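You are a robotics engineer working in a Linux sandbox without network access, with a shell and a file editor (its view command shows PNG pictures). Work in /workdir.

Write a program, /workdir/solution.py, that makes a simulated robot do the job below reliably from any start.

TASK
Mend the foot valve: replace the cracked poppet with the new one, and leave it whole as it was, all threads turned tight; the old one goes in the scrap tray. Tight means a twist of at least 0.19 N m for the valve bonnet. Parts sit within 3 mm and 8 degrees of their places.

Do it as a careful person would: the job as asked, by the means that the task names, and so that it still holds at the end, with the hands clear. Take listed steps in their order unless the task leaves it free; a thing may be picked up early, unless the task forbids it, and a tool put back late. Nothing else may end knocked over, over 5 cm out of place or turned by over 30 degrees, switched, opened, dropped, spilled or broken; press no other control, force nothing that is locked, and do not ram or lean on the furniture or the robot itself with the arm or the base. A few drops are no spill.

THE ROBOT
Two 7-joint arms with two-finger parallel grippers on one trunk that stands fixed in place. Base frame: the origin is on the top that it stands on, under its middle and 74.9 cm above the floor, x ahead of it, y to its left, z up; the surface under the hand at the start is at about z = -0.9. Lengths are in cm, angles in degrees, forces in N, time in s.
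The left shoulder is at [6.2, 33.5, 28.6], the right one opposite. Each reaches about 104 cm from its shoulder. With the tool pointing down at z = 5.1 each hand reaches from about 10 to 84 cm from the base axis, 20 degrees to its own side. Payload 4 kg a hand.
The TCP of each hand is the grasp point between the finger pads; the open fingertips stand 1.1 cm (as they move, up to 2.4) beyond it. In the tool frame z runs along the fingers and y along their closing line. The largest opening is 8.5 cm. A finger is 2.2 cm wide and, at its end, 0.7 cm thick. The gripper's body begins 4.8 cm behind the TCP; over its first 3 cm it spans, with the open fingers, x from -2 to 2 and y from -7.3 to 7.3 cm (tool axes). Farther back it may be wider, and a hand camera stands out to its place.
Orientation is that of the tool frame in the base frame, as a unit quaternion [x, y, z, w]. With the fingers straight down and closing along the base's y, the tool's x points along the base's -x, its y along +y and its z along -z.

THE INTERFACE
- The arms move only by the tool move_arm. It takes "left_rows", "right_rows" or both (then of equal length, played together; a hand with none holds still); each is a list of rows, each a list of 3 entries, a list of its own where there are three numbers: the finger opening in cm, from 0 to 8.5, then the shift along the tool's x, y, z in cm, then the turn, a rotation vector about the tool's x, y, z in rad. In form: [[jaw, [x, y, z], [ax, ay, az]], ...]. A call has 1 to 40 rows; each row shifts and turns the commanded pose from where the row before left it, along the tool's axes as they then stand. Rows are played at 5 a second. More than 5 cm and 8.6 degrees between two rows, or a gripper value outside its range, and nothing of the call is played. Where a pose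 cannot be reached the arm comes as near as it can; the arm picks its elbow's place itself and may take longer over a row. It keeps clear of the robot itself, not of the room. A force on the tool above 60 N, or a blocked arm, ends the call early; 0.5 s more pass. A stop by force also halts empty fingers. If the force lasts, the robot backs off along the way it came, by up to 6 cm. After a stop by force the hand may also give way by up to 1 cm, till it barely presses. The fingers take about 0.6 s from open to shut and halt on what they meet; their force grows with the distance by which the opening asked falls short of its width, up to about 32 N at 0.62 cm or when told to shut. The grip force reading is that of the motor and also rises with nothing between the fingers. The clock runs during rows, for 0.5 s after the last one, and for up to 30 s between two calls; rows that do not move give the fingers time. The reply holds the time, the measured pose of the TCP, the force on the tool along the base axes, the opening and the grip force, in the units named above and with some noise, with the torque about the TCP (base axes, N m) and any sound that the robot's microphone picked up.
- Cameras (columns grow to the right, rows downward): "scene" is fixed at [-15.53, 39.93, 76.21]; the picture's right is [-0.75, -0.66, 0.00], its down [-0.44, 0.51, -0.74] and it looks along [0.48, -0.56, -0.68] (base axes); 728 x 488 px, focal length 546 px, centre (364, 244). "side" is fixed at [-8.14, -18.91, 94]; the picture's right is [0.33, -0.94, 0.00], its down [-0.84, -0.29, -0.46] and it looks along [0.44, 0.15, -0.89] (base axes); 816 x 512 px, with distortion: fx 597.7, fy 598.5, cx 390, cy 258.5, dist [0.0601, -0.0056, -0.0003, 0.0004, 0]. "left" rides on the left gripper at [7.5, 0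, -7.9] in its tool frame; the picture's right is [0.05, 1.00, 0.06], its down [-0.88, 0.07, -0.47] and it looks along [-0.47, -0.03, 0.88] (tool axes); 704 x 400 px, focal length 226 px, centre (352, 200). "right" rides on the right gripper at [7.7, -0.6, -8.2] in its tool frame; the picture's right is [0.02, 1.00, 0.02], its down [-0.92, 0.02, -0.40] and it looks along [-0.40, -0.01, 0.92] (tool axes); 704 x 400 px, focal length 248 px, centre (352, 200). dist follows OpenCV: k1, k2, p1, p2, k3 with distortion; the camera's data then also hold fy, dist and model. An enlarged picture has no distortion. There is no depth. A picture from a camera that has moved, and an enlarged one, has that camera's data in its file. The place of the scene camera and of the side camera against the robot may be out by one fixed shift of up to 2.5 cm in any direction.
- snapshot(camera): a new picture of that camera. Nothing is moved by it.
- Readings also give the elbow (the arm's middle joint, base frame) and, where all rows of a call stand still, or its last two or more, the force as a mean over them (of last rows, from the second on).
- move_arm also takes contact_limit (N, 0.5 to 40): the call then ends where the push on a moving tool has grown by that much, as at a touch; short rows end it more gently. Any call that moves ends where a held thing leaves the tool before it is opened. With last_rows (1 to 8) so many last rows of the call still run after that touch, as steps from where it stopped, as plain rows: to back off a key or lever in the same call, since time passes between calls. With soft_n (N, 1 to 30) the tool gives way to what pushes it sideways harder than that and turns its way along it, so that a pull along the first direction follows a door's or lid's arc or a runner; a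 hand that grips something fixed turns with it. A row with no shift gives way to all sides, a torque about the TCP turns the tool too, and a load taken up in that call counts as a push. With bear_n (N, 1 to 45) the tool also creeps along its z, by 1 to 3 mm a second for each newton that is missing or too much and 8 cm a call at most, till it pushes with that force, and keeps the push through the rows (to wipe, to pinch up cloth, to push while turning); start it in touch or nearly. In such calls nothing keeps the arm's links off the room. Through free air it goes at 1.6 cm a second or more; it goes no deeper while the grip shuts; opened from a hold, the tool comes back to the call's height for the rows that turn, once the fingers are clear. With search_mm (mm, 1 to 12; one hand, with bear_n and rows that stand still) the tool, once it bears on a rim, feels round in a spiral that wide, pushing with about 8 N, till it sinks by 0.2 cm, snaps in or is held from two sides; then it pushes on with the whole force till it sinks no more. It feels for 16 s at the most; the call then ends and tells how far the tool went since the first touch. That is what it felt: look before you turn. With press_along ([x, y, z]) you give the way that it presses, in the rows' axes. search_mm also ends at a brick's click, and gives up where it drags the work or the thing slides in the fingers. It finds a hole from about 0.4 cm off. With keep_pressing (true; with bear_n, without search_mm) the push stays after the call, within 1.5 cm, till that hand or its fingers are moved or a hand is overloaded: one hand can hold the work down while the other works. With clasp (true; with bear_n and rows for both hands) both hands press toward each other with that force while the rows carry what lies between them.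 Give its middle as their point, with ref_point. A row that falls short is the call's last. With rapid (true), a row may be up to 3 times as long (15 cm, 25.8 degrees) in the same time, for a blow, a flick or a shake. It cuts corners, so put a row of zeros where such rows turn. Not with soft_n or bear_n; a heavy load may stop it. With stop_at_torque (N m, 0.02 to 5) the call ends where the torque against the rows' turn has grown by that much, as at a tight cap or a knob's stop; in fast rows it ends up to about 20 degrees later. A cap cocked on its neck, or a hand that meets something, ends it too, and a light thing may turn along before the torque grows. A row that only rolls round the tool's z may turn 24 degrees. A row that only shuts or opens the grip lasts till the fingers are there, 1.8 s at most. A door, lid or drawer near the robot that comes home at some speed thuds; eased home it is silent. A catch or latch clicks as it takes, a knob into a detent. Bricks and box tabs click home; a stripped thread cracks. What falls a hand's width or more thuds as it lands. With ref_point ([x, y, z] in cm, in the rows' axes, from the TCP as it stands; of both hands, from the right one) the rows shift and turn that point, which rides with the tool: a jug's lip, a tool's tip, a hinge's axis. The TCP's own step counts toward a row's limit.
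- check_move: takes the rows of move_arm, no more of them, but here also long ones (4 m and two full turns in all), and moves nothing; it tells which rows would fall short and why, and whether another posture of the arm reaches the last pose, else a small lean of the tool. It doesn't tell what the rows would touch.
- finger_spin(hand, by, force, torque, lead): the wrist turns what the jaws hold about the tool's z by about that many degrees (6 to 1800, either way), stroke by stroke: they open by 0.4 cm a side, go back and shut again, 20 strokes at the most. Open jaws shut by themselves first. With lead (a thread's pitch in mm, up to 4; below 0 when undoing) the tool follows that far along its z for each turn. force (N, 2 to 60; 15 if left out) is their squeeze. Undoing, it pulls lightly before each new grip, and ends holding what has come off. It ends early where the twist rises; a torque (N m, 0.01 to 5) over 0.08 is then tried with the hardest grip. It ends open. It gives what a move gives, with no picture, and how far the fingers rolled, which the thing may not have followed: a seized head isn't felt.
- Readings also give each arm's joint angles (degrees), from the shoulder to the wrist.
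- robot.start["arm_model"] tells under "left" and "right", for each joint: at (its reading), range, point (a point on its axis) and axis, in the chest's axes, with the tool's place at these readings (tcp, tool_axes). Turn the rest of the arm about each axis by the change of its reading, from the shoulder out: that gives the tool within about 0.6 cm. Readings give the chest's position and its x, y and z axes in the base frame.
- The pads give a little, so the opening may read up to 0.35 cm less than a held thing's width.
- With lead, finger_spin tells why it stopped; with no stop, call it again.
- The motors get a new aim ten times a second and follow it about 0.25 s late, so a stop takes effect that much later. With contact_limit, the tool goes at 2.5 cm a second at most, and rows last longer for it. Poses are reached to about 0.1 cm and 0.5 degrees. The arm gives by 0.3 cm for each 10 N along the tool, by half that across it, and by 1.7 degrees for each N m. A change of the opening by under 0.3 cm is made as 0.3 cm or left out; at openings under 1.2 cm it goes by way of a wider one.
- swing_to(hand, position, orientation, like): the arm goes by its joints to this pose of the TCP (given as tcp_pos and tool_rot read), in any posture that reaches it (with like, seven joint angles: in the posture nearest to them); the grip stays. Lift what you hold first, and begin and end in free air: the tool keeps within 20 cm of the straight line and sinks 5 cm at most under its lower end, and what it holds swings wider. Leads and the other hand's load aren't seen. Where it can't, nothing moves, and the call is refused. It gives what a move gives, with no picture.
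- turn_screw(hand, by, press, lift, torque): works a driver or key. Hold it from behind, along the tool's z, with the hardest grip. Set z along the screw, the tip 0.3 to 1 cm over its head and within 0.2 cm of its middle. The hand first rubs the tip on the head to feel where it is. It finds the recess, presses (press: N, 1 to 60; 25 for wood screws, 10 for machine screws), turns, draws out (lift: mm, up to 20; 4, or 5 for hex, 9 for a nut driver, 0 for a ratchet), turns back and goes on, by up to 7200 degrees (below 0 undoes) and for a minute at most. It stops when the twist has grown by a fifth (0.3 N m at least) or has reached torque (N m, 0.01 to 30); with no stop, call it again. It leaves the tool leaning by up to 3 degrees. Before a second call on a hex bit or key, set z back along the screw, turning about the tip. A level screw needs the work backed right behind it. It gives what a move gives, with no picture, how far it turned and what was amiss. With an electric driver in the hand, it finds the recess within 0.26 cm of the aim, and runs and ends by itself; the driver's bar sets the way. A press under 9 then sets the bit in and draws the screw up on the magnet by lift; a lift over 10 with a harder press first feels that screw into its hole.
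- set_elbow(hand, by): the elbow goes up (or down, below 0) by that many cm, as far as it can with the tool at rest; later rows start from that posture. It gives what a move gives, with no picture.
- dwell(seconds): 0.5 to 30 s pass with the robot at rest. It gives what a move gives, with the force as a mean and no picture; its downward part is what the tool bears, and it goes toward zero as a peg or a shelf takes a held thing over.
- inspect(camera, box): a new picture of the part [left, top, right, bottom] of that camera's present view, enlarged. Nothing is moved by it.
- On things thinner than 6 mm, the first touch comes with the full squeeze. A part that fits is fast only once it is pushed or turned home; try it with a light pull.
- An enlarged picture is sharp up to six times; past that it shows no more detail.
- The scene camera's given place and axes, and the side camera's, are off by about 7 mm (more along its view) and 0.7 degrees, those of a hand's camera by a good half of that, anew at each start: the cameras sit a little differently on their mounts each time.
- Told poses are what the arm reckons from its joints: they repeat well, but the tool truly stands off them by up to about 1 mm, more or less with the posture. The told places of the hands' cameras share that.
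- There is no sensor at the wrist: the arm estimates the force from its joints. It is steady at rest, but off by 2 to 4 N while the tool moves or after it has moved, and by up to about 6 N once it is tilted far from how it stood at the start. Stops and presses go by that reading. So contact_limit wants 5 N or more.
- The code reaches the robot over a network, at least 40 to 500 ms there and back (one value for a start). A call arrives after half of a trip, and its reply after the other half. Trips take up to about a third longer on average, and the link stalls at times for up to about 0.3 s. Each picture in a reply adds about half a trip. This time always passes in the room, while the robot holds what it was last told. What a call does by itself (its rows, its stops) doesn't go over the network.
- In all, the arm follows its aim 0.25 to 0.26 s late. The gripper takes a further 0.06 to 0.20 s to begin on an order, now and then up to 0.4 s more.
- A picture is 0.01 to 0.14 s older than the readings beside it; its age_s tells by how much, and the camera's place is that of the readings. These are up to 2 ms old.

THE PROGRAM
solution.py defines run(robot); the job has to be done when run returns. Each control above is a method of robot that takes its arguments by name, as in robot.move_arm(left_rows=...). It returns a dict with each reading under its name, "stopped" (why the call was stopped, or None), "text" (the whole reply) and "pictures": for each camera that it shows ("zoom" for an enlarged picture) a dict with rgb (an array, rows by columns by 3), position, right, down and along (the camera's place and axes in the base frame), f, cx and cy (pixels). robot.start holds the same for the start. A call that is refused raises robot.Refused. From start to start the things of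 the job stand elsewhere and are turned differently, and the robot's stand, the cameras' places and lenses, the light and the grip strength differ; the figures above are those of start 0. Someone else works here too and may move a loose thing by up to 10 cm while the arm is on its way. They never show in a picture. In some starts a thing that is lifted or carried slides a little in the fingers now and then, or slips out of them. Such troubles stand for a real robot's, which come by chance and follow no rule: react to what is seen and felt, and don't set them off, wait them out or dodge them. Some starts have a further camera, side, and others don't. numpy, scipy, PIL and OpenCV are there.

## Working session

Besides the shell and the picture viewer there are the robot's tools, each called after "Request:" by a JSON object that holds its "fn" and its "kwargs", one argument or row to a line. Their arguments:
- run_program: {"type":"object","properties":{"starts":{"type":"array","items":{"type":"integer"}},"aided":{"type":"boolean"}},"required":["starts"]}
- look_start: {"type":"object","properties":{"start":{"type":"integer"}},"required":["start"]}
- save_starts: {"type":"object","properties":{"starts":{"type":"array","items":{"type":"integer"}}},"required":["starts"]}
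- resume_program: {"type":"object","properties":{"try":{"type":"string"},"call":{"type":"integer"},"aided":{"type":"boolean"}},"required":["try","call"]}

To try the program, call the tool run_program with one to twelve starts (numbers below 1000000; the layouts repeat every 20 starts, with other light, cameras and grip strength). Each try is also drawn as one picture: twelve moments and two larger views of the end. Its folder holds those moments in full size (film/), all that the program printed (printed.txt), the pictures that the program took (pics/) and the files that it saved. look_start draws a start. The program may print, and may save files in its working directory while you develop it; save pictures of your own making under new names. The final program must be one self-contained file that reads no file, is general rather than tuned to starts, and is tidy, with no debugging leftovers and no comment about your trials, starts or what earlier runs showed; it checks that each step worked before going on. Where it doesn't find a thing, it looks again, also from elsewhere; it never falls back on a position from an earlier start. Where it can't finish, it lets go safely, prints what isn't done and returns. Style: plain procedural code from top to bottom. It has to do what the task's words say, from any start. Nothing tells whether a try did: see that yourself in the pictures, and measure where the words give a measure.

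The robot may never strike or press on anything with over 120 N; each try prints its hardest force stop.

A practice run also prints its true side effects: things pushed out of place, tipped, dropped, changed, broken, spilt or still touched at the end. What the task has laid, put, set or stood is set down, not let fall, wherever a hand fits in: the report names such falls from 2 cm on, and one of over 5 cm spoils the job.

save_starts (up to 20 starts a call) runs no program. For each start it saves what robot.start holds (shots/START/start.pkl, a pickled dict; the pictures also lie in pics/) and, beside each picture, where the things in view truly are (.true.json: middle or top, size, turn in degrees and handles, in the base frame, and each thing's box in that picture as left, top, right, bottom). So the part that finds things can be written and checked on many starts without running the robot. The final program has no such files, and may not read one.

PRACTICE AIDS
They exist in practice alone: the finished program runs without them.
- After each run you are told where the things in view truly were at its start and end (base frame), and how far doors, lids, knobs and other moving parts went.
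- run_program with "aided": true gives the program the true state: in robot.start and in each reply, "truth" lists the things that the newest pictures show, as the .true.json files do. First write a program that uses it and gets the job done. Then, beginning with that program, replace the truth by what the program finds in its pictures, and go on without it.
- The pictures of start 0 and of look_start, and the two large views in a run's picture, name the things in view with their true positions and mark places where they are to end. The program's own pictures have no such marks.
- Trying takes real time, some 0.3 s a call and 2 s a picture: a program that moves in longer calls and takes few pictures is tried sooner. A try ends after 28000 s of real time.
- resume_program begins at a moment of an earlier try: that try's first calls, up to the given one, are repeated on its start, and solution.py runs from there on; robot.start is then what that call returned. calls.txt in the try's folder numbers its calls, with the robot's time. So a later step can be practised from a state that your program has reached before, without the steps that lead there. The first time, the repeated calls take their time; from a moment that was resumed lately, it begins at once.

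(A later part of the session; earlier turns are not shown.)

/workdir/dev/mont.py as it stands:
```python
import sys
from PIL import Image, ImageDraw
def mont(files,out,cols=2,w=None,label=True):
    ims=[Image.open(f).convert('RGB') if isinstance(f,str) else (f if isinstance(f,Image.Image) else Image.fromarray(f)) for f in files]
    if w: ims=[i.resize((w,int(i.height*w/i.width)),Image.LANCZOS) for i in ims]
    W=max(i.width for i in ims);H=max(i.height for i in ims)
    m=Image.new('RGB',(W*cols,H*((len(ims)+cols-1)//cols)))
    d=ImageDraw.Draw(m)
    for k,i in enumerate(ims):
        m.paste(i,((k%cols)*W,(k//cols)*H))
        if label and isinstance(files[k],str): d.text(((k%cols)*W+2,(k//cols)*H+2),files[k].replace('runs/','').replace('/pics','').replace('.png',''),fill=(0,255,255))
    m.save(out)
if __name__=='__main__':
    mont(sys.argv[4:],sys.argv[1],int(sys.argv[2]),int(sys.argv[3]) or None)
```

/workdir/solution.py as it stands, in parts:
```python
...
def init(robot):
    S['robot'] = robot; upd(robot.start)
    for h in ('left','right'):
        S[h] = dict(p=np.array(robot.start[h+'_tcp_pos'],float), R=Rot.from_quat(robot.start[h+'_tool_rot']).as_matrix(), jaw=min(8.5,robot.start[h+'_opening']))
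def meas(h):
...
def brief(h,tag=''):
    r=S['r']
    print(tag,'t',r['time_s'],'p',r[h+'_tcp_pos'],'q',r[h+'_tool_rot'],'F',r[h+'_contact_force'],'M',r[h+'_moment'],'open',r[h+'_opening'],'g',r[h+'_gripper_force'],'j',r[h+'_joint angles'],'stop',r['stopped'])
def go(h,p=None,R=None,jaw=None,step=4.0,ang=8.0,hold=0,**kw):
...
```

View /tmp/m.png

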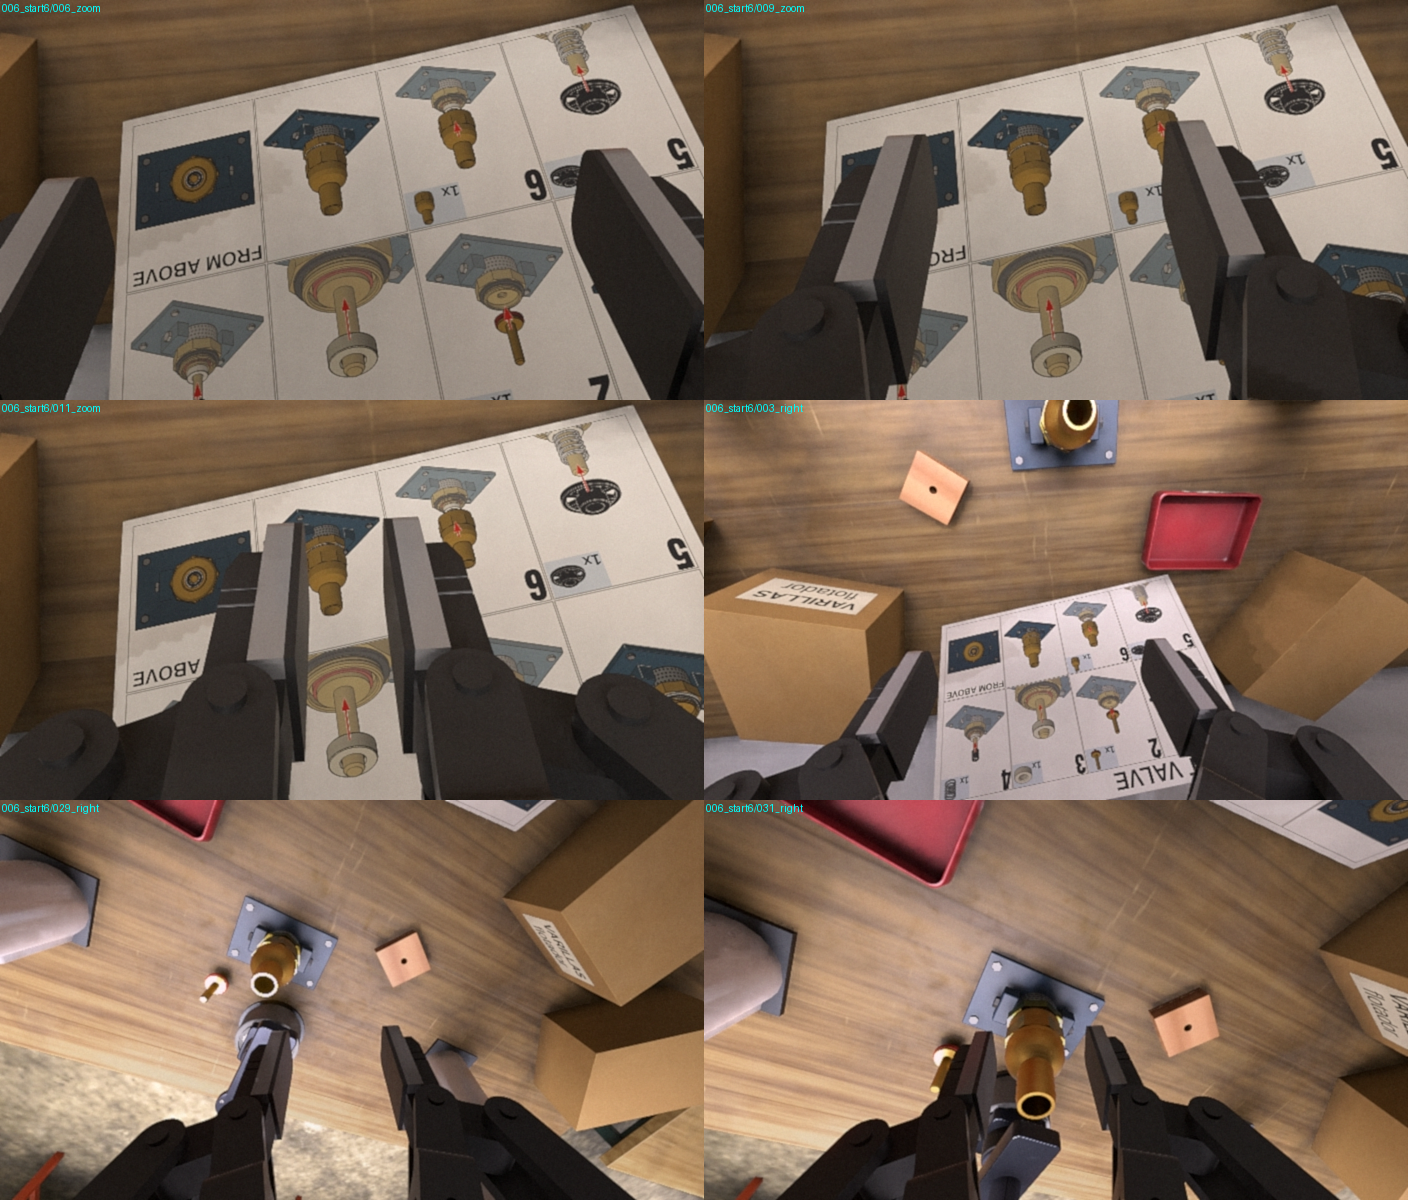

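```bash
cd /workdir
cat > dev/kin.py <<'EOF'
import pickle, numpy as np
from scipy.spatial.transform import Rotation as Rot
from scipy.optimize import least_squares
d=pickle.load(open('shots/0/start.pkl','rb'))
def fk(h,q):
    m=d['arm_model'][h]; R=np.eye(3); t=np.zeros(3)
    for a,p,ax,x in zip(m['at'],m['point'],m['axis'],q):
        r=Rot.from_rotvec(np.array(ax)*np.radians(x-a)).as_matrix(); p=np.array(p)
        t=t+R@(p-r@p); R=R@r
    return R@m['tcp']+t+d['chest position'], R@np.array(m['tool_axes']).T
def down(y): return Rot.from_euler('z',y,degrees=True).as_matrix()@np.diag([-1.,1,-1])
for h,b in (('left',33),('right',-33)):
  for az in (-60,0,60):
    for yaw in (0,30):
        P=np.array([6+40*np.cos(np.radians(az)),b+40*np.sin(np.radians(az)),10])
        def f(q):
            p,R=fk(h,q); return np.r_[p-P,30*Rot.from_matrix(R.T@down(yaw)).as_rotvec(),q[2]]
        q=least_squares(f,[az*(1 if h=='right' else -1),30,0,100,0,50,100]).x
        print(h,az,yaw,q.round(0))
for s in range(20):
    e=pickle.load(open(f'shots/{s}/start.pkl','rb')); print(s,e['left_joint angles'],e['right_joint angles'],e['left_tool_rot'],e['right_tool_rot'])
EOF
python3 dev/kin.py
```

```text
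left -60 0 [ 60.  29.  -0. 112.   0.  39. 120.]
left -60 30 [ 60.  29.   0. 112.   0.  39.  90.]
left 0 0 [ -0.  29.   0. 112.   0.  39. 180.]
left 0 30 [ -0.  29.   0. 112.   0.  39. 150.]
left 60 0 [-60.  29.  -0. 112.   0.  39. 240.]
left 60 30 [-60.  29.   0. 112.   0.  39. 210.]
right -60 0 [-60.  29.   0. 112.  -0.  39. 240.]
right -60 30 [-60.  29.  -0. 112.  -0.  39. 270.]
right 0 0 [ -0.  29.   0. 112.  -0.  39. 180.]
right 0 30 [ -0.  29.  -0. 112.  -0.  39. 210.]
right 60 0 [ 60.  29.  -0. 112.  -0.  39. 120.]
right 60 30 [ 60.  29.   0. 112.  -0.  39. 150.]
0 [24.8, 22.6, -13.6, 64.6, 5.2, 93.4, 142.9] [-46.7, 29.7, -84.6, 79.9, 29.7, 96.1, 146.4] [0.0, 1.0, 0.0, 0.0] [0.0, 1.0, 0.0, 0.0]
1 [24.4, -0.6, -4.3, 90.4, -0.1, 90.2, 151.3] [32.1, 5.2, -1.7, 80.2, 0.1, 94.7, 146.2] [0.0, 1.0, -0.001, 0.001] [0.0, 1.0, 0.0, -0.001]
2 [-1.5, 14.3, 33.5, 96.3, -8.2, 71.8, -143.3] [50.7, 25.8, 0.2, 73.6, -0.1, 80.6, 129.5] [0.0, 1.0, 0.0, 0.0] [0.0, 1.0, 0.0, 0.0]
3 [25.5, 11.6, -16.1, 85.0, 3.2, 83.8, 138.3] [120.2, -38.3, 62.7, 97.8, 33.9, 100.2, 123.0] [0.0, 1.0, 0.0, 0.0] [0.002, 1.0, 0.0, -0.001]
4 [26.3, 23.9, -13.5, 63.3, 5.4, 93.4, 141.6] [123.5, -39.8, 67.4, 103.2, 36.3, 93.6, 120.8] [0.0, 1.0, -0.001, 0.0] [0.0, 1.0, 0.0, 0.0]
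5 [35.9, 12.1, -4.4, 71.0, 0.9, 96.9, 139.9] [104.2, -31.8, 58.4, 97.2, 27.1, 99.7, 135.0] [0.0, 1.0, 0.0, 0.0] [-0.002, 1.0, -0.001, 0.0]
6 [-9.0, 3.6, 21.7, 91.5, -1.4, 85.0, -149.5] [46.2, 22.7, -1.8, 80.9, 0.7, 76.4, 132.0] [-0.002, 1.0, 0.0, 0.001] [0.0, 1.0, 0.0, 0.0]
7 [-5.7, 12.1, -34.2, 81.5, 6.8, 88.4, 151.9] [-7.8, 17.7, -42.9, 87.3, 12.2, 79.7, 144.1] [0.001, 1.0, 0.0, 0.0] [0.0, 1.0, 0.0, 0.0]
8 [16.7, 36.7, -25.1, 62.5, 14.8, 83.6, 141.1] [31.4, 19.9, 65.9, 87.1, -18.1, 84.8, -145.1] [0.0, 1.0, 0.0, 0.001] [0.0, 1.0, 0.0, 0.0]
9 [49.4, 24.0, 0.4, 74.0, -0.2, 81.9, 131.0] [14.7, 13.8, 51.1, 81.8, -10.7, 89.5, -144.3] [0.0, 1.0, 0.0, 0.0] [-0.001, 1.0, 0.0, 0.0]
10 [131.2, -30.5, 82.8, 97.3, 30.3, 87.3, 128.8] [15.1, 22.9, -24.8, 79.4, 9.6, 79.8, 140.2] [-0.001, 1.0, 0.0, 0.001] [0.0, 1.0, 0.0, 0.0]
11 [24.4, 37.6, -16.2, 48.4, 9.8, 95.0, 143.4] [88.4, -15.9, 47.4, 94.5, 11.7, 96.2, 139.2] [-0.001, 1.0, 0.0, 0.0] [-0.001, 1.0, 0.0, 0.0]
12 [32.0, 24.8, -5.6, 56.8, 2.4, 98.5, 143.3] [123.3, -38.8, 66.2, 100.1, 35.2, 96.4, 121.8] [0.0, 1.0, 0.0, 0.0] [-0.001, 1.0, 0.0, 0.0]
13 [35.0, 6.8, 56.8, 91.7, -5.7, 84.5, -158.0] [52.1, 26.9, 0.1, 64.6, -0.1, 88.4, 128.1] [0.0, 1.0, 0.0, 0.0] [0.0, 1.0, 0.0, 0.0]
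14 [18.0, 33.3, -19.5, 54.5, 10.6, 93.6, 146.2] [101.0, -13.6, 59.5, 96.7, 11.8, 90.3, 137.9] [0.0, 1.0, 0.0, 0.001] [-0.001, 1.0, -0.001, 0.001]
15 [49.9, 24.0, 0.5, 69.3, -0.2, 86.5, 130.5] [-0.7, 6.3, 34.3, 96.7, -3.7, 78.0, -144.4] [-0.001, 1.0, -0.002, 0.001] [-0.001, 1.0, 0.0, 0.001]
16 [50.4, 24.6, 0.7, 68.2, -0.3, 87.2, 130.2] [-9.9, 4.6, 25.2, 91.5, -2.0, 84.3, -144.7] [0.0, 1.0, 0.0, 0.0] [0.0, 1.0, 0.0, 0.001]
17 [19.0, 14.5, 47.6, 76.2, -10.4, 93.8, -152.9] [43.5, 17.3, -0.4, 77.3, 0.1, 85.4, 136.1] [0.001, 1.0, 0.002, -0.001] [0.0, 1.0, 0.0, 0.0]
18 [22.0, 35.5, -16.8, 48.4, 9.7, 97.2, 145.4] [27.5, -2.8, 0.5, 92.8, 0.1, 90.0, 153.1] [0.0, 1.0, 0.0, 0.0] [-0.002, 1.0, -0.001, 0.0]
19 [6.2, 22.7, -35.4, 80.6, 13.1, 80.8, 138.4] [27.5, 0.0, -1.7, 94.3, 0.0, 85.7, 150.8] [0.0, 1.0, 0.0, 0.0] [0.0, 1.0, 0.0, 0.0]
```

```bash
cd /workdir
cat > dev/motion0.py <<'EOF'
import numpy as np, pickle, json
from scipy.spatial.transform import Rotation as Rot
UP = np.array([0., 0., 1.])
S = {}
def wrap(a): return (a + 180) % 360 - 180
def frame(heading, tilt=0.):
    return Rot.from_euler('ZXY', [heading, 180, tilt], degrees=True).as_matrix()
def tip(o): return float(np.interp(o, [0, 1.5, 3, 4.5, 6.5, 8.5], [2.39, 2.41, 2.36, 2.21, 1.76, 1.1]))
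def pose(h):
    r = S['r']; return np.array(r[h + '_tcp_pos'], float), Rot.from_quat(r[h + '_tool_rot']).as_matrix()
def shoulder(h):
    m = S['robot'].start['arm_model'][h] if 'arm_model' in S['robot'].start else None
    return np.array([6, 33 if h == 'left' else -33, 28.58])
def azim(h, p):
    d = p - shoulder(h); return np.degrees(np.arctan2(d[1], d[0]))
def span(h, p, R): return np.linalg.norm(p - 30.95 * R[:, 2] - shoulder(h))
def heading_of(R): return np.degrees(np.arctan2(R[0, 1], -R[1, 1]))
def brief(h, tag=''):
    r = S['r']
    print(tag, 't', r['time_s'], 'p', r[h+'_tcp_pos'], 'F', r[h+'_contact_force'], 'M', r[h+'_moment'], 'o', r[h+'_opening'], 'g', r[h+'_gripper_force'], 'j', [int(x) for x in r[h+'_joint angles']], [l for l in r['text'].split('\n') if not l.startswith(('left', 'right', 'chest', 'time_s'))])
def line(h, p0, R0, p1, R1, step, ang=8.):
    h0, h1 = heading_of(R0), heading_of(R1)
    a0, a1 = azim(h, p0), azim(h, p1)
    dh = a1 + wrap(h1 - a1) - a0 - wrap(h0 - a0)
    l0, l1 = Rot.from_matrix(frame(h0).T @ R0).as_rotvec(), Rot.from_matrix(frame(h1).T @ R1).as_rotvec()
    n = max(1, int(np.ceil(np.linalg.norm(p1 - p0) / step)), int(np.ceil(np.hypot(dh, np.degrees(np.linalg.norm(l1 - l0))) / ang)))
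    return [(p0 + (p1 - p0) * t, frame(h0 + dh * t) @ Rot.from_rotvec(l0 + (l1 - l0) * t).as_matrix()) for t in np.arange(1, n + 1) / n]
def rows_of(p, R, path, jaw):
    rows = []
    for q, Q in path:
        rows.append([float(jaw), (R.T @ (q - p)).tolist(), Rot.from_matrix(R.T @ Q).as_rotvec().tolist()]); p, R = q, Q
    return rows
def play(h, rows, **kw):
    for i in range(0, len(rows), 40):
        S['r'] = S['robot'].move_arm(**{h + '_rows': rows[i:i + 40]}, **kw)
        if S['r']['stopped']: break
    return S['r']['stopped']
def go(h, p=None, R=None, jaw=None, step=3.5, tag='go', **kw):
    p0, R0 = pose(h)
    p = p0 if p is None else np.array(p, float); R = R0 if R is None else R
    if jaw is not None: S['jaw'][h] = jaw
    st = play(h, rows_of(p0, R0, line(h, p0, R0, p, R, step), S['jaw'][h]), **kw)
    q, Q = pose(h)
    brief(h, '%s %s err %s %s' % (tag, h[0], np.round(q - p, 2), np.round(np.degrees(Rot.from_matrix(R.T @ Q).as_rotvec()), 1)))
    return st
def jaws(h, o, n=1):
    S['jaw'][h] = o
    play(h, [[float(o), [0, 0, 0], [0, 0, 0]]] * n); brief(h, 'jaws %.1f' % o)
def project(c, P):
    d = np.array(P, float) - c['position']; z = d @ c['along']
    return np.array([c['cx'] + c['f'] * (d @ c['right']) / z, c['cy'] + c.get('fy', c['f']) * (d @ c['down']) / z]).T
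def record(c, r, pic, tag):
    S['truth'] = r.get('truth') or []
    S['n'] = S.get('n', 0) + 1
    pickle.dump(dict(cam=c, pic=pic, truth=S['truth'], tag=tag, r={k: v for k, v in S['r'].items() if k not in ('pictures', 'truth', 'text')}), open('v%03d_%s.pkl' % (S['n'], tag), 'wb'))
    return pic
def snap(c, tag='snap'):
    r = S['robot'].snapshot(camera=c); return record(c, r, r['pictures'][c], tag)
def zoom(c, P, half, tag='zoom'):
    k = dict(S['cams'][c])
    if c in ('left', 'right'):
        p, R = pose(c); k.update(position=p + R @ k['position'], right=R @ k['right'], down=R @ k['down'], along=R @ k['along'])
    u, v = project(k, P); z = (np.array(P) - k['position']) @ k['along']
    H, W = k['rgb'].shape[:2]
    hh = min(H / 2, max(half * k['f'] / z, H / 12)); hw = hh * W / H
    u = np.clip(u, hw, W - hw); v = np.clip(v, hh, H - hh)
    r = S['robot'].inspect(camera=c, box=[int(round(u - hw)), int(round(v - hh)), int(round(u + hw)), int(round(v + hh))])
    return record(c, r, r['pictures']['zoom'], tag)
def init(robot):
    S.update(robot=robot, r=robot.start, jaw={h: 8.5 for h in ('left', 'right')}, cams={}, truth=robot.start.get('truth') or [])
    for c in ('left', 'right', 'scene'):
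        k = robot.start['pictures'].get(c) or robot.snapshot(camera=c)['pictures'][c]
        if c != 'scene':
            p, R = pose(c); k = dict(k, position=R.T @ (k['position'] - p), right=R.T @ k['right'], down=R.T @ k['down'], along=R.T @ k['along'])
        S['cams'][c] = k
def thing(name):
    for x in S['truth']:
        if x['name'] == name: return x
def ptruth(*names):
    for x in S['truth']:
        if x['name'] in names: print('   T', x['name'], x.get('centre'), 'yaw', x['yaw'], 'tilt', x.get('tilt'), x.get('foot_top_z'))
SIDE = {'left': 1, 'right': -1}
def ready():
    for h in SIDE:
        p, R = pose(h)
        go(h, [p[0], p[1], 42], R)
    order = sorted(SIDE, key=lambda h: -SIDE[h] * pose(h)[0][1])
    for h in order:
        p, R = pose(h)
        if p[0] > 40: go(h, [40, p[1], 42], R)
        S['r'] = S['robot'].swing_to(hand=h, position=[38, 30 * SIDE[h], 42], orientation=Rot.from_matrix(frame(0)).as_quat().tolist(), like=[5, 5, 0, 80, 0, 95, -5])
        brief(h, 'swing')
def park(h):
    p, R = pose(h)
    go(h, [p[0], p[1], max(p[2], 22)]); go(h, [p[0], p[1], 36]); go(h, [34, 42 * SIDE[h], 38], frame(0))
def survey():
    for h in SIDE:
        go(h, [37, 27 * SIDE[h], 36], frame(0)); snap(h, 'over')
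        for o in (5.0, 1.5):
            jaws(h, o, 2); p, R = pose(h); zoom(h, p + R @ [1.1, 0, 0.3], 2.4, 'pads')
        go(h, [26, 14 * SIDE[h], 38], frame(0), jaw=8.5); snap(h, 'over')
EOF
cat > dev/aided.py <<'EOF'
def roll(h, deg, lead, **kw):
    n = int(np.ceil(abs(deg) / kw.pop('per', 8)))
    st = play(h, [[S['jaw'][h], [0, 0, lead * deg / 360 / n], [0, 0, float(np.radians(deg / n))]]] * n, **kw); brief(h, 'roll %d' % deg); return st
def arm_for(*pts):
    return max(SIDE, key=lambda h: min(min(span(h, np.array(p), frame(0)) - 25, 72 - span(h, np.array(p), frame(0))) for p in pts))
def pick(h, name, xy, ztip, width, R, safe, gap=1.6):
    z = ztip + tip(width)
    go(h, [*pose(h)[0][:2], max(safe, pose(h)[0][2])])
    go(h, [*xy, max(safe, z + 4)], R, jaw=width + gap)
    for i in range(3):
        zoom(h, [*xy, ztip - 0.5], 4, 'hover_' + name.replace(' ', '')); ptruth(name)
        t = thing(name)
        if t is None: snap(h); t = thing(name)
        c = np.array(t['centre'][:2])
        if np.linalg.norm(c - xy) < 0.5: xy = c; break
        print('MOVED', name); xy = c; go(h, [*xy, max(safe, z + 4)], R)
    go(h, [*xy, z + 3], R)
    zoom(h, [*xy, ztip], 3, 'near_' + name.replace(' ', '')); ptruth(name)
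    go(h, [*xy, z], R, step=0.5, contact_limit=8)
    go(h, [*xy, z], R, tag='fix')
    jaws(h, 0)
    return z
def held(h, name, tag):
    p, R = pose(h); zoom(h, p + R @ [0, 0, 3.5], 3.5, tag + '_' + name.replace(' ', '')); ptruth(name)
def put(h, name, xy, z, R, clear, width, safe, before=1.0, gap=1.6):
    p = pose(h)[0]
    go(h, p + [0, 0, 3], step=0.5, contact_limit=12)
    go(h, [*p[:2], clear], step=1.5)
    go(h, [*xy, clear], R, step=2.5)
    held(h, name, 'held')
    go(h, [*xy, z + before], R, step=1.5)
    go(h, [*xy, z + before], R, tag='fix')
    if before > 1: held(h, name, 'over')
    go(h, [*xy, z + 0.3], R, step=0.3, contact_limit=6, tag='in')
    go(h, [*xy, z - 0.5], R, step=0.1, contact_limit=6, tag='touch')
    jaws(h, width + gap)
    go(h, [*xy, pose(h)[0][2] + 4], R, step=1)
    go(h, [*xy, max(safe, pose(h)[0][2])], R)
    zoom(h, [*xy, z - 3], 4, 'put_' + name.replace(' ', '')); ptruth(name)
def run(robot):
    init(robot)
    T = {x['name']: x for x in S['truth'] if 'centre' in x}; tray = np.array([x for x in S['truth'] if 'top' in x][0]['top'])
    b = T['valve bonnet']; V = np.array(b['centre'][:2]); top = b['foot_top_z'][1]; s = b['size'][2] / 9.7; z0 = T['leaflet']['foot_top_z'][0]
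    ready(); survey()
    h = arm_for([*V, 8]); o = 'left' if h == 'right' else 'right'
    park(o)
    N = np.array(T['new poppet']['centre'][:2])
    obst = [(V, 7.5), (tray[:2], 9), (N, 4), (np.zeros(2), 9), (shoulder(o)[:2], 9)] + ([(np.array(T['poppet block']['centre'][:2]), 5)] if 'poppet block' in T else [])
    spots = []
    for k in range(4):
        best = None
        for x in range(12, int(T['leaflet']['centre'][0]) - 17):
            for y in range(-40, 40):
                p = np.array([x, y, 2.])
                if not 28 < span(h, p, frame(0)) < 66: continue
                c = min(np.linalg.norm(p[:2] - q) - r for q, r in obst)
                sc = min(c, 5) - 0.1 * np.linalg.norm(p[:2] - V)
                if best is None or sc > best[0]: best = (sc, p[:2])
        spots.append(best[1]); obst.append((best[1], 5 if k == 0 else 1.5))
    print('spots', spots, 'arm', h)
    mid = 0.5 * np.degrees(np.arctan2(V[1], V[0])) if np.linalg.norm(V) < 22 else 0
    if np.linalg.norm(V - shoulder(o)[:2]) < 20: mid = 0.5 * azim(o, np.r_[V, 0])
    R = frame(mid)
    for hd in (-80, 0, 80):
        go(h, [*V, top + 5], frame(mid + hd), jaw=8.5); zoom(h, [*V, top - 1], 3, 'neck')
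    go(h, np.r_[V, top + 7] - 7 * R[:, 0], R); zoom(h, [*V, top - 1], 3.5, 'neck')
    go(h, [*V, top + 5], R)
    zb = pick(h, 'valve bonnet', V, top - 2.9 * s, 2.8 * s, frame(mid - 80), top + 4)
    for k in range(12):
        roll(h, -160, 0.2)
        p = pose(h)[0]
        if k >= 3:
            if not go(h, p + [0, 0, 0.9], step=0.15, contact_limit=12, tag='pull'): break
        jaws(h, 2.8 * s + 1.0)
        roll(h, 160, 0, per=23)
        go(h, [*V, pose(h)[0][2]], frame(mid - 80), tag='fix')
        jaws(h, 0)
    zoom('scene', [*V, top - 6], 7, 'scene'); ptruth('valve bonnet')
    put(h, 'valve bonnet', spots[0], zb - 4.7 * s, R, zb + 7.5, 2.8 * s, top + 3)
    zbt = zb - 4.7 * s
    safe = z0 + 10.3 * s + 4.5
    parts = [('stem guide', 8.9, 0.5, 1.9), ('valve spring', 6.4, 0.7, 2.0), ('spring spacer', 5.5, 0.2, 2.7)]
    for (name, foot, up, w), sp in zip(parts, spots[1:]):
        z = pick(h, name, V, z0 + (foot + up) * s, w * s, R, safe, gap=1.2)
        put(h, name, sp, z - foot * s, R, safe, w * s, safe)
    h2 = h if 26 < span(h, np.r_[tray[:2], 7], R) < 70 else o
    if h2 != h: park(h)
    z = pick(h2, 'cracked poppet', V, z0 + 7.6 * s, 1.1 * s, R, safe)
    put(h2, 'cracked poppet', tray[:2], z - 3.4 * s + 0.4, frame(0), z + 8.5, 1.1 * s, safe)
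    h3 = h if 26 < span(h, np.r_[N, 7], R) < 70 else o
    if h3 != h2: park(h2)
    zf = T['new poppet']['foot_top_z'][0]
    RN = frame(np.degrees(np.arctan2(N[1], N[0]))) if np.linalg.norm(N) < 16 else R
    pick(h3, 'new poppet', N, zf + 4.2 * s, 1.1 * s, RN, safe)
    put(h3, 'new poppet', V, z, R, z + 8.5, 1.1 * s, safe, before=2.5)
    if h3 != h: park(h3)
    for (name, foot, up, w), sp in list(zip(parts, spots[1:]))[::-1]:
        z = pick(h, name, sp, z0 + up * s, w * s, R, safe)
        put(h, name, V, z + foot * s, R, safe, w * s, safe, before=(10.3 - foot) * s + 0.5, gap=1.2)
    z = pick(h, 'valve bonnet', spots[0], z0 + 6.8 * s, 2.8 * s, R, safe)
    p = pose(h)[0]
    go(h, [*p[:2], zb + 7], step=1.5); R1 = frame(mid + 80)
    go(h, [*V, zb + 7], R1, step=2.5); go(h, [*V, zb + 7], R1, tag='fix')
    held(h, 'valve bonnet', 'over')
    go(h, [*V, zb + 1.2], R1, step=0.4, contact_limit=8)
    go(h, [*V, zb - 0.3], R1, step=0.1, contact_limit=8)
    zoom('scene', [*V, top - 6], 7, 'scene'); ptruth('valve bonnet')
    for k in range(12):
        if roll(h, 160, 0.2, stop_at_torque=0.3): break
        zoom('scene', [*V, top - 6], 7, 'scene'); ptruth('valve bonnet')
        jaws(h, 2.8 * s + 1.0)
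        roll(h, -160, 0, per=23)
        go(h, [*V, pose(h)[0][2]], R1, tag='fix')
        jaws(h, 0)
    zoom('scene', [*V, top - 6], 7, 'scene'); ptruth('valve bonnet')
    S['r'] = robot.finger_spin(hand=h, by=60, force=30, torque=0.3, lead=2); brief(h, 'spin')
    jaws(h, 5); go(h, [*V, top + 7]); go(h, np.r_[V, top + 7] - 7.7 * R[:, 0], R); zoom(h, [*V, top - 1], 3.5, 'end')
    ptruth('valve bonnet', 'new poppet', 'stem guide', 'valve spring', 'spring spacer')
EOF
cat dev/motion0.py dev/aided.py > solution.py
```

```text
(no output)
```

Request:
{"fn": "run_program", "kwargs": {
  "starts": [1],
  "aided": true
}}

```text
start 1: the program ran to its end; ended at 477 s after 316 calls; force stops 0; side effects: none; picture: runs/008_start1/film.png
truly, at the start (base frame, cm): new poppet middle [18.4, -15.2, 3.2], turned 137.0 degrees; stem guide middle [25.3, 2.3, 9.5], turned -86.0 degrees; valve bonnet middle [25.3, 2.3, 9.5], turned -86.0 degrees; cracked poppet middle [25.3, 2.3, 6.7], turned -86.0 degrees; scrap tray top [21.9, 19.3, 0.0], turned -100.0 degrees; leaflet middle [47.1, 6.3, 12.4], turned -89.0 degrees; scrap tray middle [21.9, 19.3, 1.1], turned -100.0 degrees; poppet block middle [29.8, -12.5, 0.7], turned -99.0 degrees
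truly, at the end (base frame, cm): new poppet middle [25.4, 2.3, 6.7], turned 138.0 degrees; spring spacer middle [25.4, 2.3, 5.8], turned -85.0 degrees; stem guide middle [25.4, 2.3, 9.5], turned -86.0 degrees; valve bonnet middle [25.3, 2.3, 9.5], turned 26.0 degrees; cracked poppet middle [22.0, 19.3, 3.6], turned -86.0 degrees; scrap tray top [21.9, 19.3, 0.0], turned -100.0 degrees; scrap tray middle [21.9, 19.3, 1.1], turned -100.0 degrees; poppet block middle [29.8, -12.5, 0.7], turned -99.0 degrees; leaflet middle [47.1, 6.3, 12.4], turned -89.0 degrees; check valve carton middle [55.2, 49.5, 5.2], turned -41.0 degrees; suction hose coil middle [26.1, 66.6, 3.5], turned -86.0 degrees
.03, 0.26, 0.1] o 3.88 g 0.0 j [30, 31, -44, 107, 27, 52, -168] []
roll -160 t 442.4 p [25.3, 2.35, 14.51] F [1.4, 0.8, -2.0] M [-0.18, 0.2, 0.09] o 3.88 g 0.1 j [15, 58, -86, 107, 60, 78, -38] []
fix r err [-0.03  0.03  0.08] [ 0.   0.  -0.3] t 443.2 p [25.27, 2.33, 14.59] F [-0.7, 1.3, -0.9] M [-0.13, -0.18, -0.05] o 3.88 g 0.1 j [15, 58, -86, 107, 60, 78, -38] []
jaws 0.0 t 444.4 p [25.3, 2.32, 14.58] F [1.1, 1.7, -1.6] M [-0.25, -0.1, -0.08] o 3.16 g 37.9 j [15, 58, -86, 107, 60, 78, -38] []
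roll 160 t 451.9 p [25.3, 2.15, 14.45] F [0.8, -3.1, -1.3] M [0.06, -0.06, 0.09] o 3.16 g 37.8 j [30, 31, -43, 107, 27, 52, -167] []
   T valve bonnet [25.3, 2.3, 9.5] yaw 53.0 tilt 0 [4.5, 14.5]
jaws 3.9 t 453.1 p [25.31, 2.32, 14.56] F [0.6, -0.5, -2.3] M [0.09, 0.11, 0.05] o 3.91 g 0.1 j [30, 31, -44, 107, 27, 52, -167] []
roll -160 t 456.1 p [25.3, 2.25, 14.6] F [1.3, 0.3, -0.9] M [-0.02, 0.28, 0.01] o 3.91 g 0.1 j [15, 57, -86, 107, 59, 78, -38] []
fix r err [-0.05 -0.02 -0.02] [-0.1 -0.1 -0. ] t 456.9 p [25.25, 2.28, 14.58] F [1.4, 0.8, 0.3] M [-0.19, 0.3, -0.06] o 3.91 g 0.0 j [15, 57, -86, 107, 59, 78, -38] []
jaws 0.0 t 458.1 p [25.3, 2.35, 14.61] F [3.1, 0.2, 1.1] M [-0.07, 0.18, -0.08] o 2.92 g 38.2 j [15, 57, -86, 106, 59, 78, -38] []
roll 160 t 460.1 p [25.35, 2.32, 14.59] F [-0.7, -0.1, -0.9] M [-0.04, -0.11, -0.2] o 2.92 g 37.7 j [16, 53, -81, 107, 55, 73, -60] ['stopped in row 4 (right hand): the torque grew by the amount asked; the commanded pose is now the measured one']
   T valve bonnet [25.3, 2.3, 9.5] yaw 32.0 tilt 0 [4.5, 14.5]
spin t 472.5 p [25.37, 2.35, 14.6] F [1.3, -0.6, -1.3] M [0.1, 0.18, 0.04] o 4.49 g 0.0 j [16, 51, -79, 107, 54, 71, -64] ['fingers rolled: 1.0', 'strokes: 2', 'stopped: the twist at the wrist rose to the torque asked for']
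jaws 5.0 t 473.5 p [25.37, 2.34, 14.6] F [1.3, -0.6, -1.2] M [0.09, 0.19, 0.04] o 5.0 g 0.0 j [16, 51, -79, 107, 54, 71, -64] []
go r err [-0.04 -0.02  0.01] [-0.   0.1 -0. ] t 474.6 p [25.26, 2.28, 21.51] F [0.4, -0.3, -1.8] M [0.1, 0.15, 0.01] o 5.0 g 0.0 j [13, 46, -85, 100, 47, 79, -59] []
go r err [0.05 0.   0.08] [0.  0.1 0. ] t 476.6 p [17.65, 2.3, 21.58] F [0.4, 0.1, -0.8] M [-0.03, 0.05, -0.01] o 5.0 g 0.0 j [22, 33, -73, 106, 34, 67, -108] []
   T new poppet [25.4, 2.3, 6.7] yaw 138.0 tilt 0 [3.2, 10.3]
   T spring spacer [25.4, 2.3, 5.8] yaw -85.0 tilt 0 [5.3, 6.2]
   T stem guide [25.4, 2.3, 9.5] yaw -86.0 tilt 0 [8.8, 10.2]
   T valve bonnet [25.3, 2.3, 9.5] yaw 26.0 tilt 0 [4.4, 14.5]
```

```bash
cd /workdir; d=$(ls -d runs/* | tail -1); ls $d | head -5; wc $d/printed.txt; df -h /workdir | tail -1; du -sh $d;  cut -c1-230 $d/printed.txt | grep -E '^(swing|roll|pull|   T|touch|in |MOVED|spin)' | sed 's/the force on the tool changed.*/touch/' | head -70
```

```text
calls.txt
film
film.png
pics
printed.txt
  308  9866 45299 runs/008_start1/printed.txt
/dev/vda        252G  1.7G   80G   3% /
86M	runs/008_start1
swing t 10.3 p [37.99, 30.0, 42.01] F [0.2, 1.3, -0.7] M [-0.14, -0.04, 0.01] o 8.53 g 0.0 j [11, 0, 6, 85, 0, 94, -4] []
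swing t 18.7 p [37.97, -30.0, 42.02] F [0.1, 1.1, -1.0] M [-0.09, 0.14, -0.06] o 8.53 g 0.1 j [19, 0, 14, 85, 0, 94, -4] []
   T valve bonnet [25.3, 2.3, 9.5] yaw -86.0 tilt 0 [4.4, 14.5]
   T valve bonnet [25.3, 2.3, 9.5] yaw -86.0 tilt 0 [4.4, 14.5]
roll -160 t 62.7 p [25.27, 2.15, 14.03] F [-3.3, -5.5, 3.2] M [-0.12, 0.23, 0.02] o 2.92 g 38.1 j [26, 34, -51, 108, 33, 53, -13] []
roll 160 t 67.1 p [25.3, 2.31, 13.92] F [0.7, -0.5, -1.9] M [0.04, 0.11, 0.0] o 3.88 g 0.0 j [106, 40, 70, 111, -44, 61, -96] []
roll -160 t 73.6 p [25.27, 2.2, 13.96] F [-1.6, -2.2, 3.3] M [0.05, 0.17, 0.03] o 3.16 g 37.8 j [80, 25, 25, 110, -14, 47, 33] []
roll 160 t 78.0 p [25.37, 2.29, 13.88] F [-0.1, 0.6, -2.1] M [-0.1, 0.06, 0.06] o 3.91 g 0.0 j [108, 46, 78, 111, -49, 67, -91] []
roll -160 t 84.5 p [25.29, 2.24, 14.02] F [1.9, -2.2, 1.9] M [0.05, 0.31, 0.03] o 2.92 g 37.6 j [87, 27, 36, 110, -21, 49, 40] []
roll 160 t 88.5 p [25.26, 2.28, 13.87] F [0.9, -0.3, 0.1] M [0.04, 0.02, 0.09] o 3.88 g 0.1 j [109, 47, 80, 111, -50, 68, -90] []
roll -160 t 95.0 p [25.28, 2.19, 14.01] F [0.0, -3.5, 1.5] M [-0.38, 0.01, 0.0] o 3.16 g 37.5 j [88, 28, 38, 110, -22, 49, 41] []
pull r err [ 0.    0.   -0.89] [ 0.2 -0.  -0.2] t 96.9 p [25.28, 2.19, 14.02] F [1.4, -2.4, -3.9] M [-0.21, 0.28, 0.01] o 3.16 g 38.2 j [88, 28, 38, 110, -22, 49, 41] ["stopped in row 6 (right hand): touch
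roll 160 t 101.0 p [25.32, 2.29, 13.98] F [0.2, -0.1, -1.2] M [-0.01, 0.02, 0.0] o 3.91 g 0.0 j [109, 46, 79, 110, -50, 68, -90] []
roll -160 t 107.5 p [25.25, 2.22, 14.08] F [-0.6, -4.0, 1.6] M [-0.15, 0.13, -0.03] o 2.92 g 37.5 j [88, 27, 38, 110, -21, 49, 40] []
pull r err [ 0.01  0.   -0.89] [0. 0. 0.] t 109.3 p [25.26, 2.22, 14.09] F [-0.1, -1.7, -1.2] M [-0.16, 0.11, 0.06] o 2.92 g 38.2 j [88, 27, 38, 110, -21, 49, 40] ["stopped in row 6 (right hand): touch
roll 160 t 113.4 p [25.26, 2.3, 14.13] F [1.1, 0.4, -0.4] M [-0.23, 0.25, 0.0] o 3.88 g 0.1 j [109, 46, 79, 110, -49, 68, -91] []
roll -160 t 120.4 p [25.28, 2.17, 14.2] F [-2.8, -4.5, 2.7] M [-0.06, 0.04, 0.02] o 3.16 g 37.6 j [88, 27, 38, 110, -21, 50, 41] []
pull r err [ 0.    0.01 -0.9 ] [-0.1 -0.1 -0.1] t 122.2 p [25.28, 2.18, 14.2] F [-2.5, -2.5, -1.0] M [-0.17, 0.11, 0.06] o 3.16 g 37.5 j [88, 27, 37, 110, -21, 50, 41] ["stopped in row 6 (right hand): touch
roll 160 t 127.7 p [25.34, 2.29, 14.19] F [0.0, -0.6, 0.0] M [0.04, 0.0, 0.03] o 3.91 g 0.0 j [109, 46, 79, 110, -49, 68, -90] []
roll -160 t 134.2 p [25.29, 2.22, 14.25] F [-0.3, -4.4, 3.1] M [-0.27, 0.28, -0.03] o 2.92 g 38.0 j [87, 27, 37, 110, -21, 49, 40] []
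pull r err [-0.06  0.11 -0.11] [-0.   0.4  0.1] t 136.2 p [25.23, 2.33, 15.04] F [0.1, -1.2, -6.0] M [0.09, 0.1, -0.1] o 2.92 g 37.6 j [88, 26, 37, 109, -20, 50, 39] []
   T valve bonnet [25.3, 2.4, 11.0] yaw -78.0 tilt 1 [5.9, 16.1]
   T valve bonnet [15.1, -5.0, 17.3] yaw -158.0 tilt 1 [12.2, 22.4]
in r err [-0.03 -0.03 -0.08] [-0.1 -0.1 -0.1] t 146.5 p [14.97, -5.03, 9.17] F [0.8, 0.1, -5.9] M [0.09, 0.17, 0.08] o 2.92 g 38.2 j [108, 25, 48, 133, -34, 34, -33] []
touch r err [-0.06 -0.02  0.36] [0.2 0.5 0.3] t 148.7 p [14.94, -5.02, 8.81] F [0.5, 0.7, -2.2] M [-0.25, 0.06, -0.03] o 2.92 g 37.5 j [108, 26, 47, 133, -35, 33, -33] ["stopped in row 8 (right hand): touch
   T valve bonnet [15.0, -5.0, 4.6] yaw -158.0 tilt 0 [-0.4, 9.7]
   T stem guide [25.3, 2.3, 9.5] yaw -86.0 tilt 0 [8.8, 10.2]
   T stem guide [25.3, 2.3, 9.5] yaw -86.0 tilt 0 [8.8, 10.2]
   T stem guide [13.0, 6.0, 12.5] yaw -86.0 tilt 1 [11.8, 13.2]
in r err [-0.07  0.02  0.03] [-0.2 -0.2 -0. ] t 169.0 p [12.93, 6.02, 2.84] F [1.1, 0.4, 0.4] M [-0.03, 0.18, 0.0] o 2.18 g 37.5 j [106, 42, 39, 116, -45, 37, -36] []
touch r err [-0.05  0.    0.63] [-0.2 -0.2 -0. ] t 171.1 p [12.95, 6.0, 2.64] F [0.5, 1.0, -0.7] M [-0.22, 0.01, 0.04] o 2.18 g 38.0 j [106, 42, 38, 116, -45, 36, -36] ["stopped in row 7 (right hand): touch
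   T stem guide [13.0, 6.0, 0.3] yaw -86.0 tilt 0 [-0.4, 1.0]
   T valve spring [25.3, 2.3, 7.5] yaw -86.0 tilt 0 [6.2, 8.8]
   T valve spring [25.3, 2.3, 7.5] yaw -86.0 tilt 0 [6.2, 8.8]
   T valve spring [12.0, 11.1, 13.0] yaw -86.0 tilt 1 [11.7, 14.3]
in r err [ 0.01 -0.03  0.01] [-0.3  0.3  0.3] t 192.2 p [12.01, 10.97, 3.03] F [0.7, 2.0, -0.4] M [-0.32, -0.01, 0.02] o 2.07 g 37.5 j [108, 46, 40, 107, -43, 43, -43] []
touch r err [-0.02 -0.04  0.57] [ 0.1 -0.1 -0.2] t 194.3 p [11.98, 10.96, 2.79] F [0.3, 1.2, -0.1] M [-0.11, 0.04, -0.07] o 2.07 g 38.1 j [108, 46, 39, 108, -43, 42, -42] ["stopped in row 8 (right hand): the force on the tool chan
   T valve spring [11.9, 11.0, 0.9] yaw -85.0 tilt 0 [-0.4, 2.2]
   T spring spacer [25.3, 2.3, 5.8] yaw -86.0 tilt 0 [5.3, 6.2]
   T spring spacer [25.3, 2.3, 5.8] yaw -86.0 tilt 0 [5.3, 6.2]
   T spring spacer [23.0, -8.0, 12.6] yaw -85.0 tilt 1 [12.1, 13.0]
in r err [ 0.06  0.   -0.  ] [ 0.1  0.1 -0.2] t 215.6 p [23.06, -8.0, 2.47] F [-0.6, 1.1, 0.3] M [-0.23, -0.02, -0.05] o 2.75 g 38.0 j [78, 35, 30, 134, -51, 21, -2] []
touch r err [0.04 0.01 0.56] [ 0.1  0.1 -0.3] t 217.5 p [23.04, -7.99, 2.23] F [-0.2, -1.6, 0.5] M [0.14, 0.01, 0.05] o 2.75 g 38.0 j [77, 35, 29, 134, -52, 21, -1] ["stopped in row 6 (right hand): touch
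   T spring spacer [23.0, -8.0, 0.0] yaw -85.0 tilt 0 [-0.4, 0.5]
   T cracked poppet [25.3, 2.3, 6.7] yaw -86.0 tilt 0 [3.2, 10.3]
   T cracked poppet [25.3, 2.3, 6.7] yaw -86.0 tilt 0 [3.2, 10.3]
   T cracked poppet [22.1, 19.3, 15.2] yaw -86.0 tilt 0 [11.6, 18.7]
in r err [-0.06 -0.03 -0.04] [ 0.2 -0.2 -0.2] t 238.7 p [21.84, 19.27, 7.04] F [1.0, 0.6, -0.9] M [-0.08, 0.21, 0.08] o 1.16 g 38.0 j [96, 51, 43, 84, -38, 59, -43] []
touch r err [ 0.01 -0.01  0.41] [ 0.3 -0.3  0.1] t 241.1 p [21.91, 19.29, 6.69] F [0.9, 0.6, -1.3] M [-0.15, -0.02, 0.08] o 1.16 g 37.7 j [96, 51, 42, 84, -39, 59, -43] ["stopped in row 8 (right hand): the force on the tool change
   T cracked poppet [22.0, 19.3, 3.6] yaw -86.0 tilt 0 [0.0, 7.1]
   T new poppet [18.4, -15.2, 3.2] yaw 137.0 tilt 0 [-0.4, 6.7]
   T new poppet [18.4, -15.2, 3.2] yaw 137.0 tilt 0 [-0.4, 6.7]
   T new poppet [25.2, 2.3, 15.2] yaw 138.0 tilt 0 [11.7, 18.8]
   T new poppet [25.2, 2.4, 9.2] yaw 137.0 tilt 0 [5.7, 12.8]
in l err [ 0.02 -0.06 -0.03] [ 0.1 -0.   0.1] t 274.0 p [25.32, 2.24, 10.19] F [1.9, -0.4, 0.3] M [-0.25, -0.03, 0.14] o 1.16 g 37.6 j [44, 26, -18, 118, 13, 36, -71] []
touch l err [ 0.04 -0.06  0.5 ] [ 0.1 -0.   0.1] t 276.1 p [25.34, 2.24, 9.92] F [2.7, 0.6, 0.1] M [-0.44, 0.05, 0.12] o 1.16 g 37.6 j [44, 27, -18, 118, 13, 36, -71] ["stopped in row 7 (left hand): touch
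   T new poppet [25.3, 2.3, 6.7] yaw 137.0 tilt 0 [3.2, 10.3]
   T spring spacer [23.0, -8.0, 0.0] yaw -85.0 tilt 0 [-0.4, 0.5]
   T spring spacer [23.0, -8.0, 0.0] yaw -85.0 tilt 0 [-0.4, 0.5]
   T spring spacer [25.3, 2.3, 12.6] yaw -85.0 tilt 0 [12.1, 13.0]
   T spring spacer [25.3, 2.4, 11.3] yaw -85.0 tilt 0 [10.8, 11.7]
in r err [ 0.04  0.06 -0.03] [0.  0.3 0. ] t 308.5 p [25.34, 2.36, 8.17] F [1.2, -1.4, -0.8] M [0.2, 0.22, 0.07] o 2.75 g 37.6 j [95, 39, 50, 114, -41, 46, -20] []
touch r err [0.02 0.   0.51] [-0.3 -0.1 -0.1] t 310.5 p [25.32, 2.3, 7.91] F [0.1, -0.9, -0.3] M [0.19, 0.16, 0.07] o 2.75 g 37.7 j [95, 39, 50, 114, -41, 46, -20] ["stopped in row 7 (right hand): touch
   T spring spacer [25.3, 2.3, 5.8] yaw -85.0 tilt 0 [5.3, 6.2]
   T valve spring [11.9, 11.0, 0.9] yaw -85.0 tilt 0 [-0.4, 2.2]
   T valve spring [11.9, 11.0, 0.9] yaw -85.0 tilt 0 [-0.4, 2.2]
   T valve spring [25.4, 2.3, 13.0] yaw -85.0 tilt 1 [11.7, 14.3]
   T valve spring [25.4, 2.4, 12.2] yaw -86.0 tilt 1 [10.9, 13.5]
in r err [ 0.01  0.06 -0.06] [ 0.  -0.2 -0.1] t 333.8 p [25.31, 2.36, 9.62] F [0.0, 0.5, -0.7] M [0.03, 0.02, 0.08] o 2.07 g 38.3 j [91, 35, 44, 113, -34, 45, -27] []
touch r err [0.02 0.04 0.45] [-0.3  0.2 -0.2] t 336.1 p [25.32, 2.34, 9.33] F [0.6, -0.1, 0.3] M [0.03, 0.05, 0.04] o 2.07 g 37.7 j [92, 35, 45, 113, -34, 45, -26] ["stopped in row 8 (right hand): touch
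```

```bash
cd /workdir; d=runs/008_start1; tail -48 $d/printed.txt | head -36 | grep -v -E '^(jaws|fix|roll -160)' | sed 's/the force on the tool changed.*/touch/; s/ j \[[^]]*\]//' | cut -c1-200; cat > dev/show.py <<'EOF'
import sys,pickle
sys.path.insert(0,'/workdir/dev')
from mont import mont
from PIL import Image, ImageDraw
ims=[]
for f in sys.argv[4:]:
    im=Image.fromarray(pickle.load(open(f,'rb'))['pic']['rgb']); w=int(sys.argv[3]) or im.width
    im=im.resize((w,int(im.height*w/im.width)),Image.LANCZOS)
    ImageDraw.Draw(im).text((2,2),f.replace('runs/','')[:-4],fill=(0,255,255)); ims.append(im)
mont(ims,sys.argv[1],int(sys.argv[2]))
EOF
python3 dev/show.py /tmp/m.png 4 440 $(ls $d/v*.pkl | grep -E '_(over|neck|near|end)' | grep -v valvebonnet | head -24)
```

```text
go r err [-0.01  0.    1.01] [-0.2  0.3 -0.2] t 384.1 p [25.29, 2.3, 14.55] F [0.4, -0.4, -3.0] M [-0.12, 0.18, -0.02] o 2.92 g 37.9 ["stopped in row 7 (right hand): touch
   T valve bonnet [25.3, 2.3, 10.1] yaw -77.0 tilt 0 [5.1, 15.1]
roll 160 t 388.9 p [25.27, 2.24, 14.45] F [1.2, -3.6, -5.8] M [-0.12, 0.34, 0.08] o 2.92 g 37.8 []
   T valve bonnet [25.3, 2.3, 10.0] yaw 123.0 tilt 0 [5.0, 15.0]
roll 160 t 400.2 p [25.28, 2.21, 14.42] F [2.0, 0.1, -0.5] M [-0.1, -0.11, 0.11] o 3.16 g 38.3 []
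   T valve bonnet [25.3, 2.3, 9.9] yaw -38.0 tilt 0 [4.9, 14.9]
roll 160 t 413.2 p [25.31, 2.15, 14.46] F [1.4, -3.9, -0.3] M [-0.18, -0.03, 0.06] o 2.92 g 37.6 []
   T valve bonnet [25.3, 2.3, 9.8] yaw 168.0 tilt 0 [4.8, 14.8]
roll 160 t 427.0 p [25.29, 2.24, 14.4] F [-0.6, -0.7, 0.0] M [-0.22, 0.44, -0.07] o 3.16 g 37.3 []
   T valve bonnet [25.3, 2.3, 9.7] yaw 8.0 tilt 0 [4.7, 14.7]
roll 160 t 437.8 p [25.3, 2.16, 14.49] F [2.5, -2.7, -0.5] M [-0.18, 0.34, 0.1] o 2.92 g 37.3 []
   T valve bonnet [25.3, 2.3, 9.6] yaw -147.0 tilt 0 [4.6, 14.6]
roll 160 t 451.9 p [25.3, 2.15, 14.45] F [0.8, -3.1, -1.3] M [0.06, -0.06, 0.09] o 3.16 g 37.8 []
   T valve bonnet [25.3, 2.3, 9.5] yaw 53.0 tilt 0 [4.5, 14.5]
```

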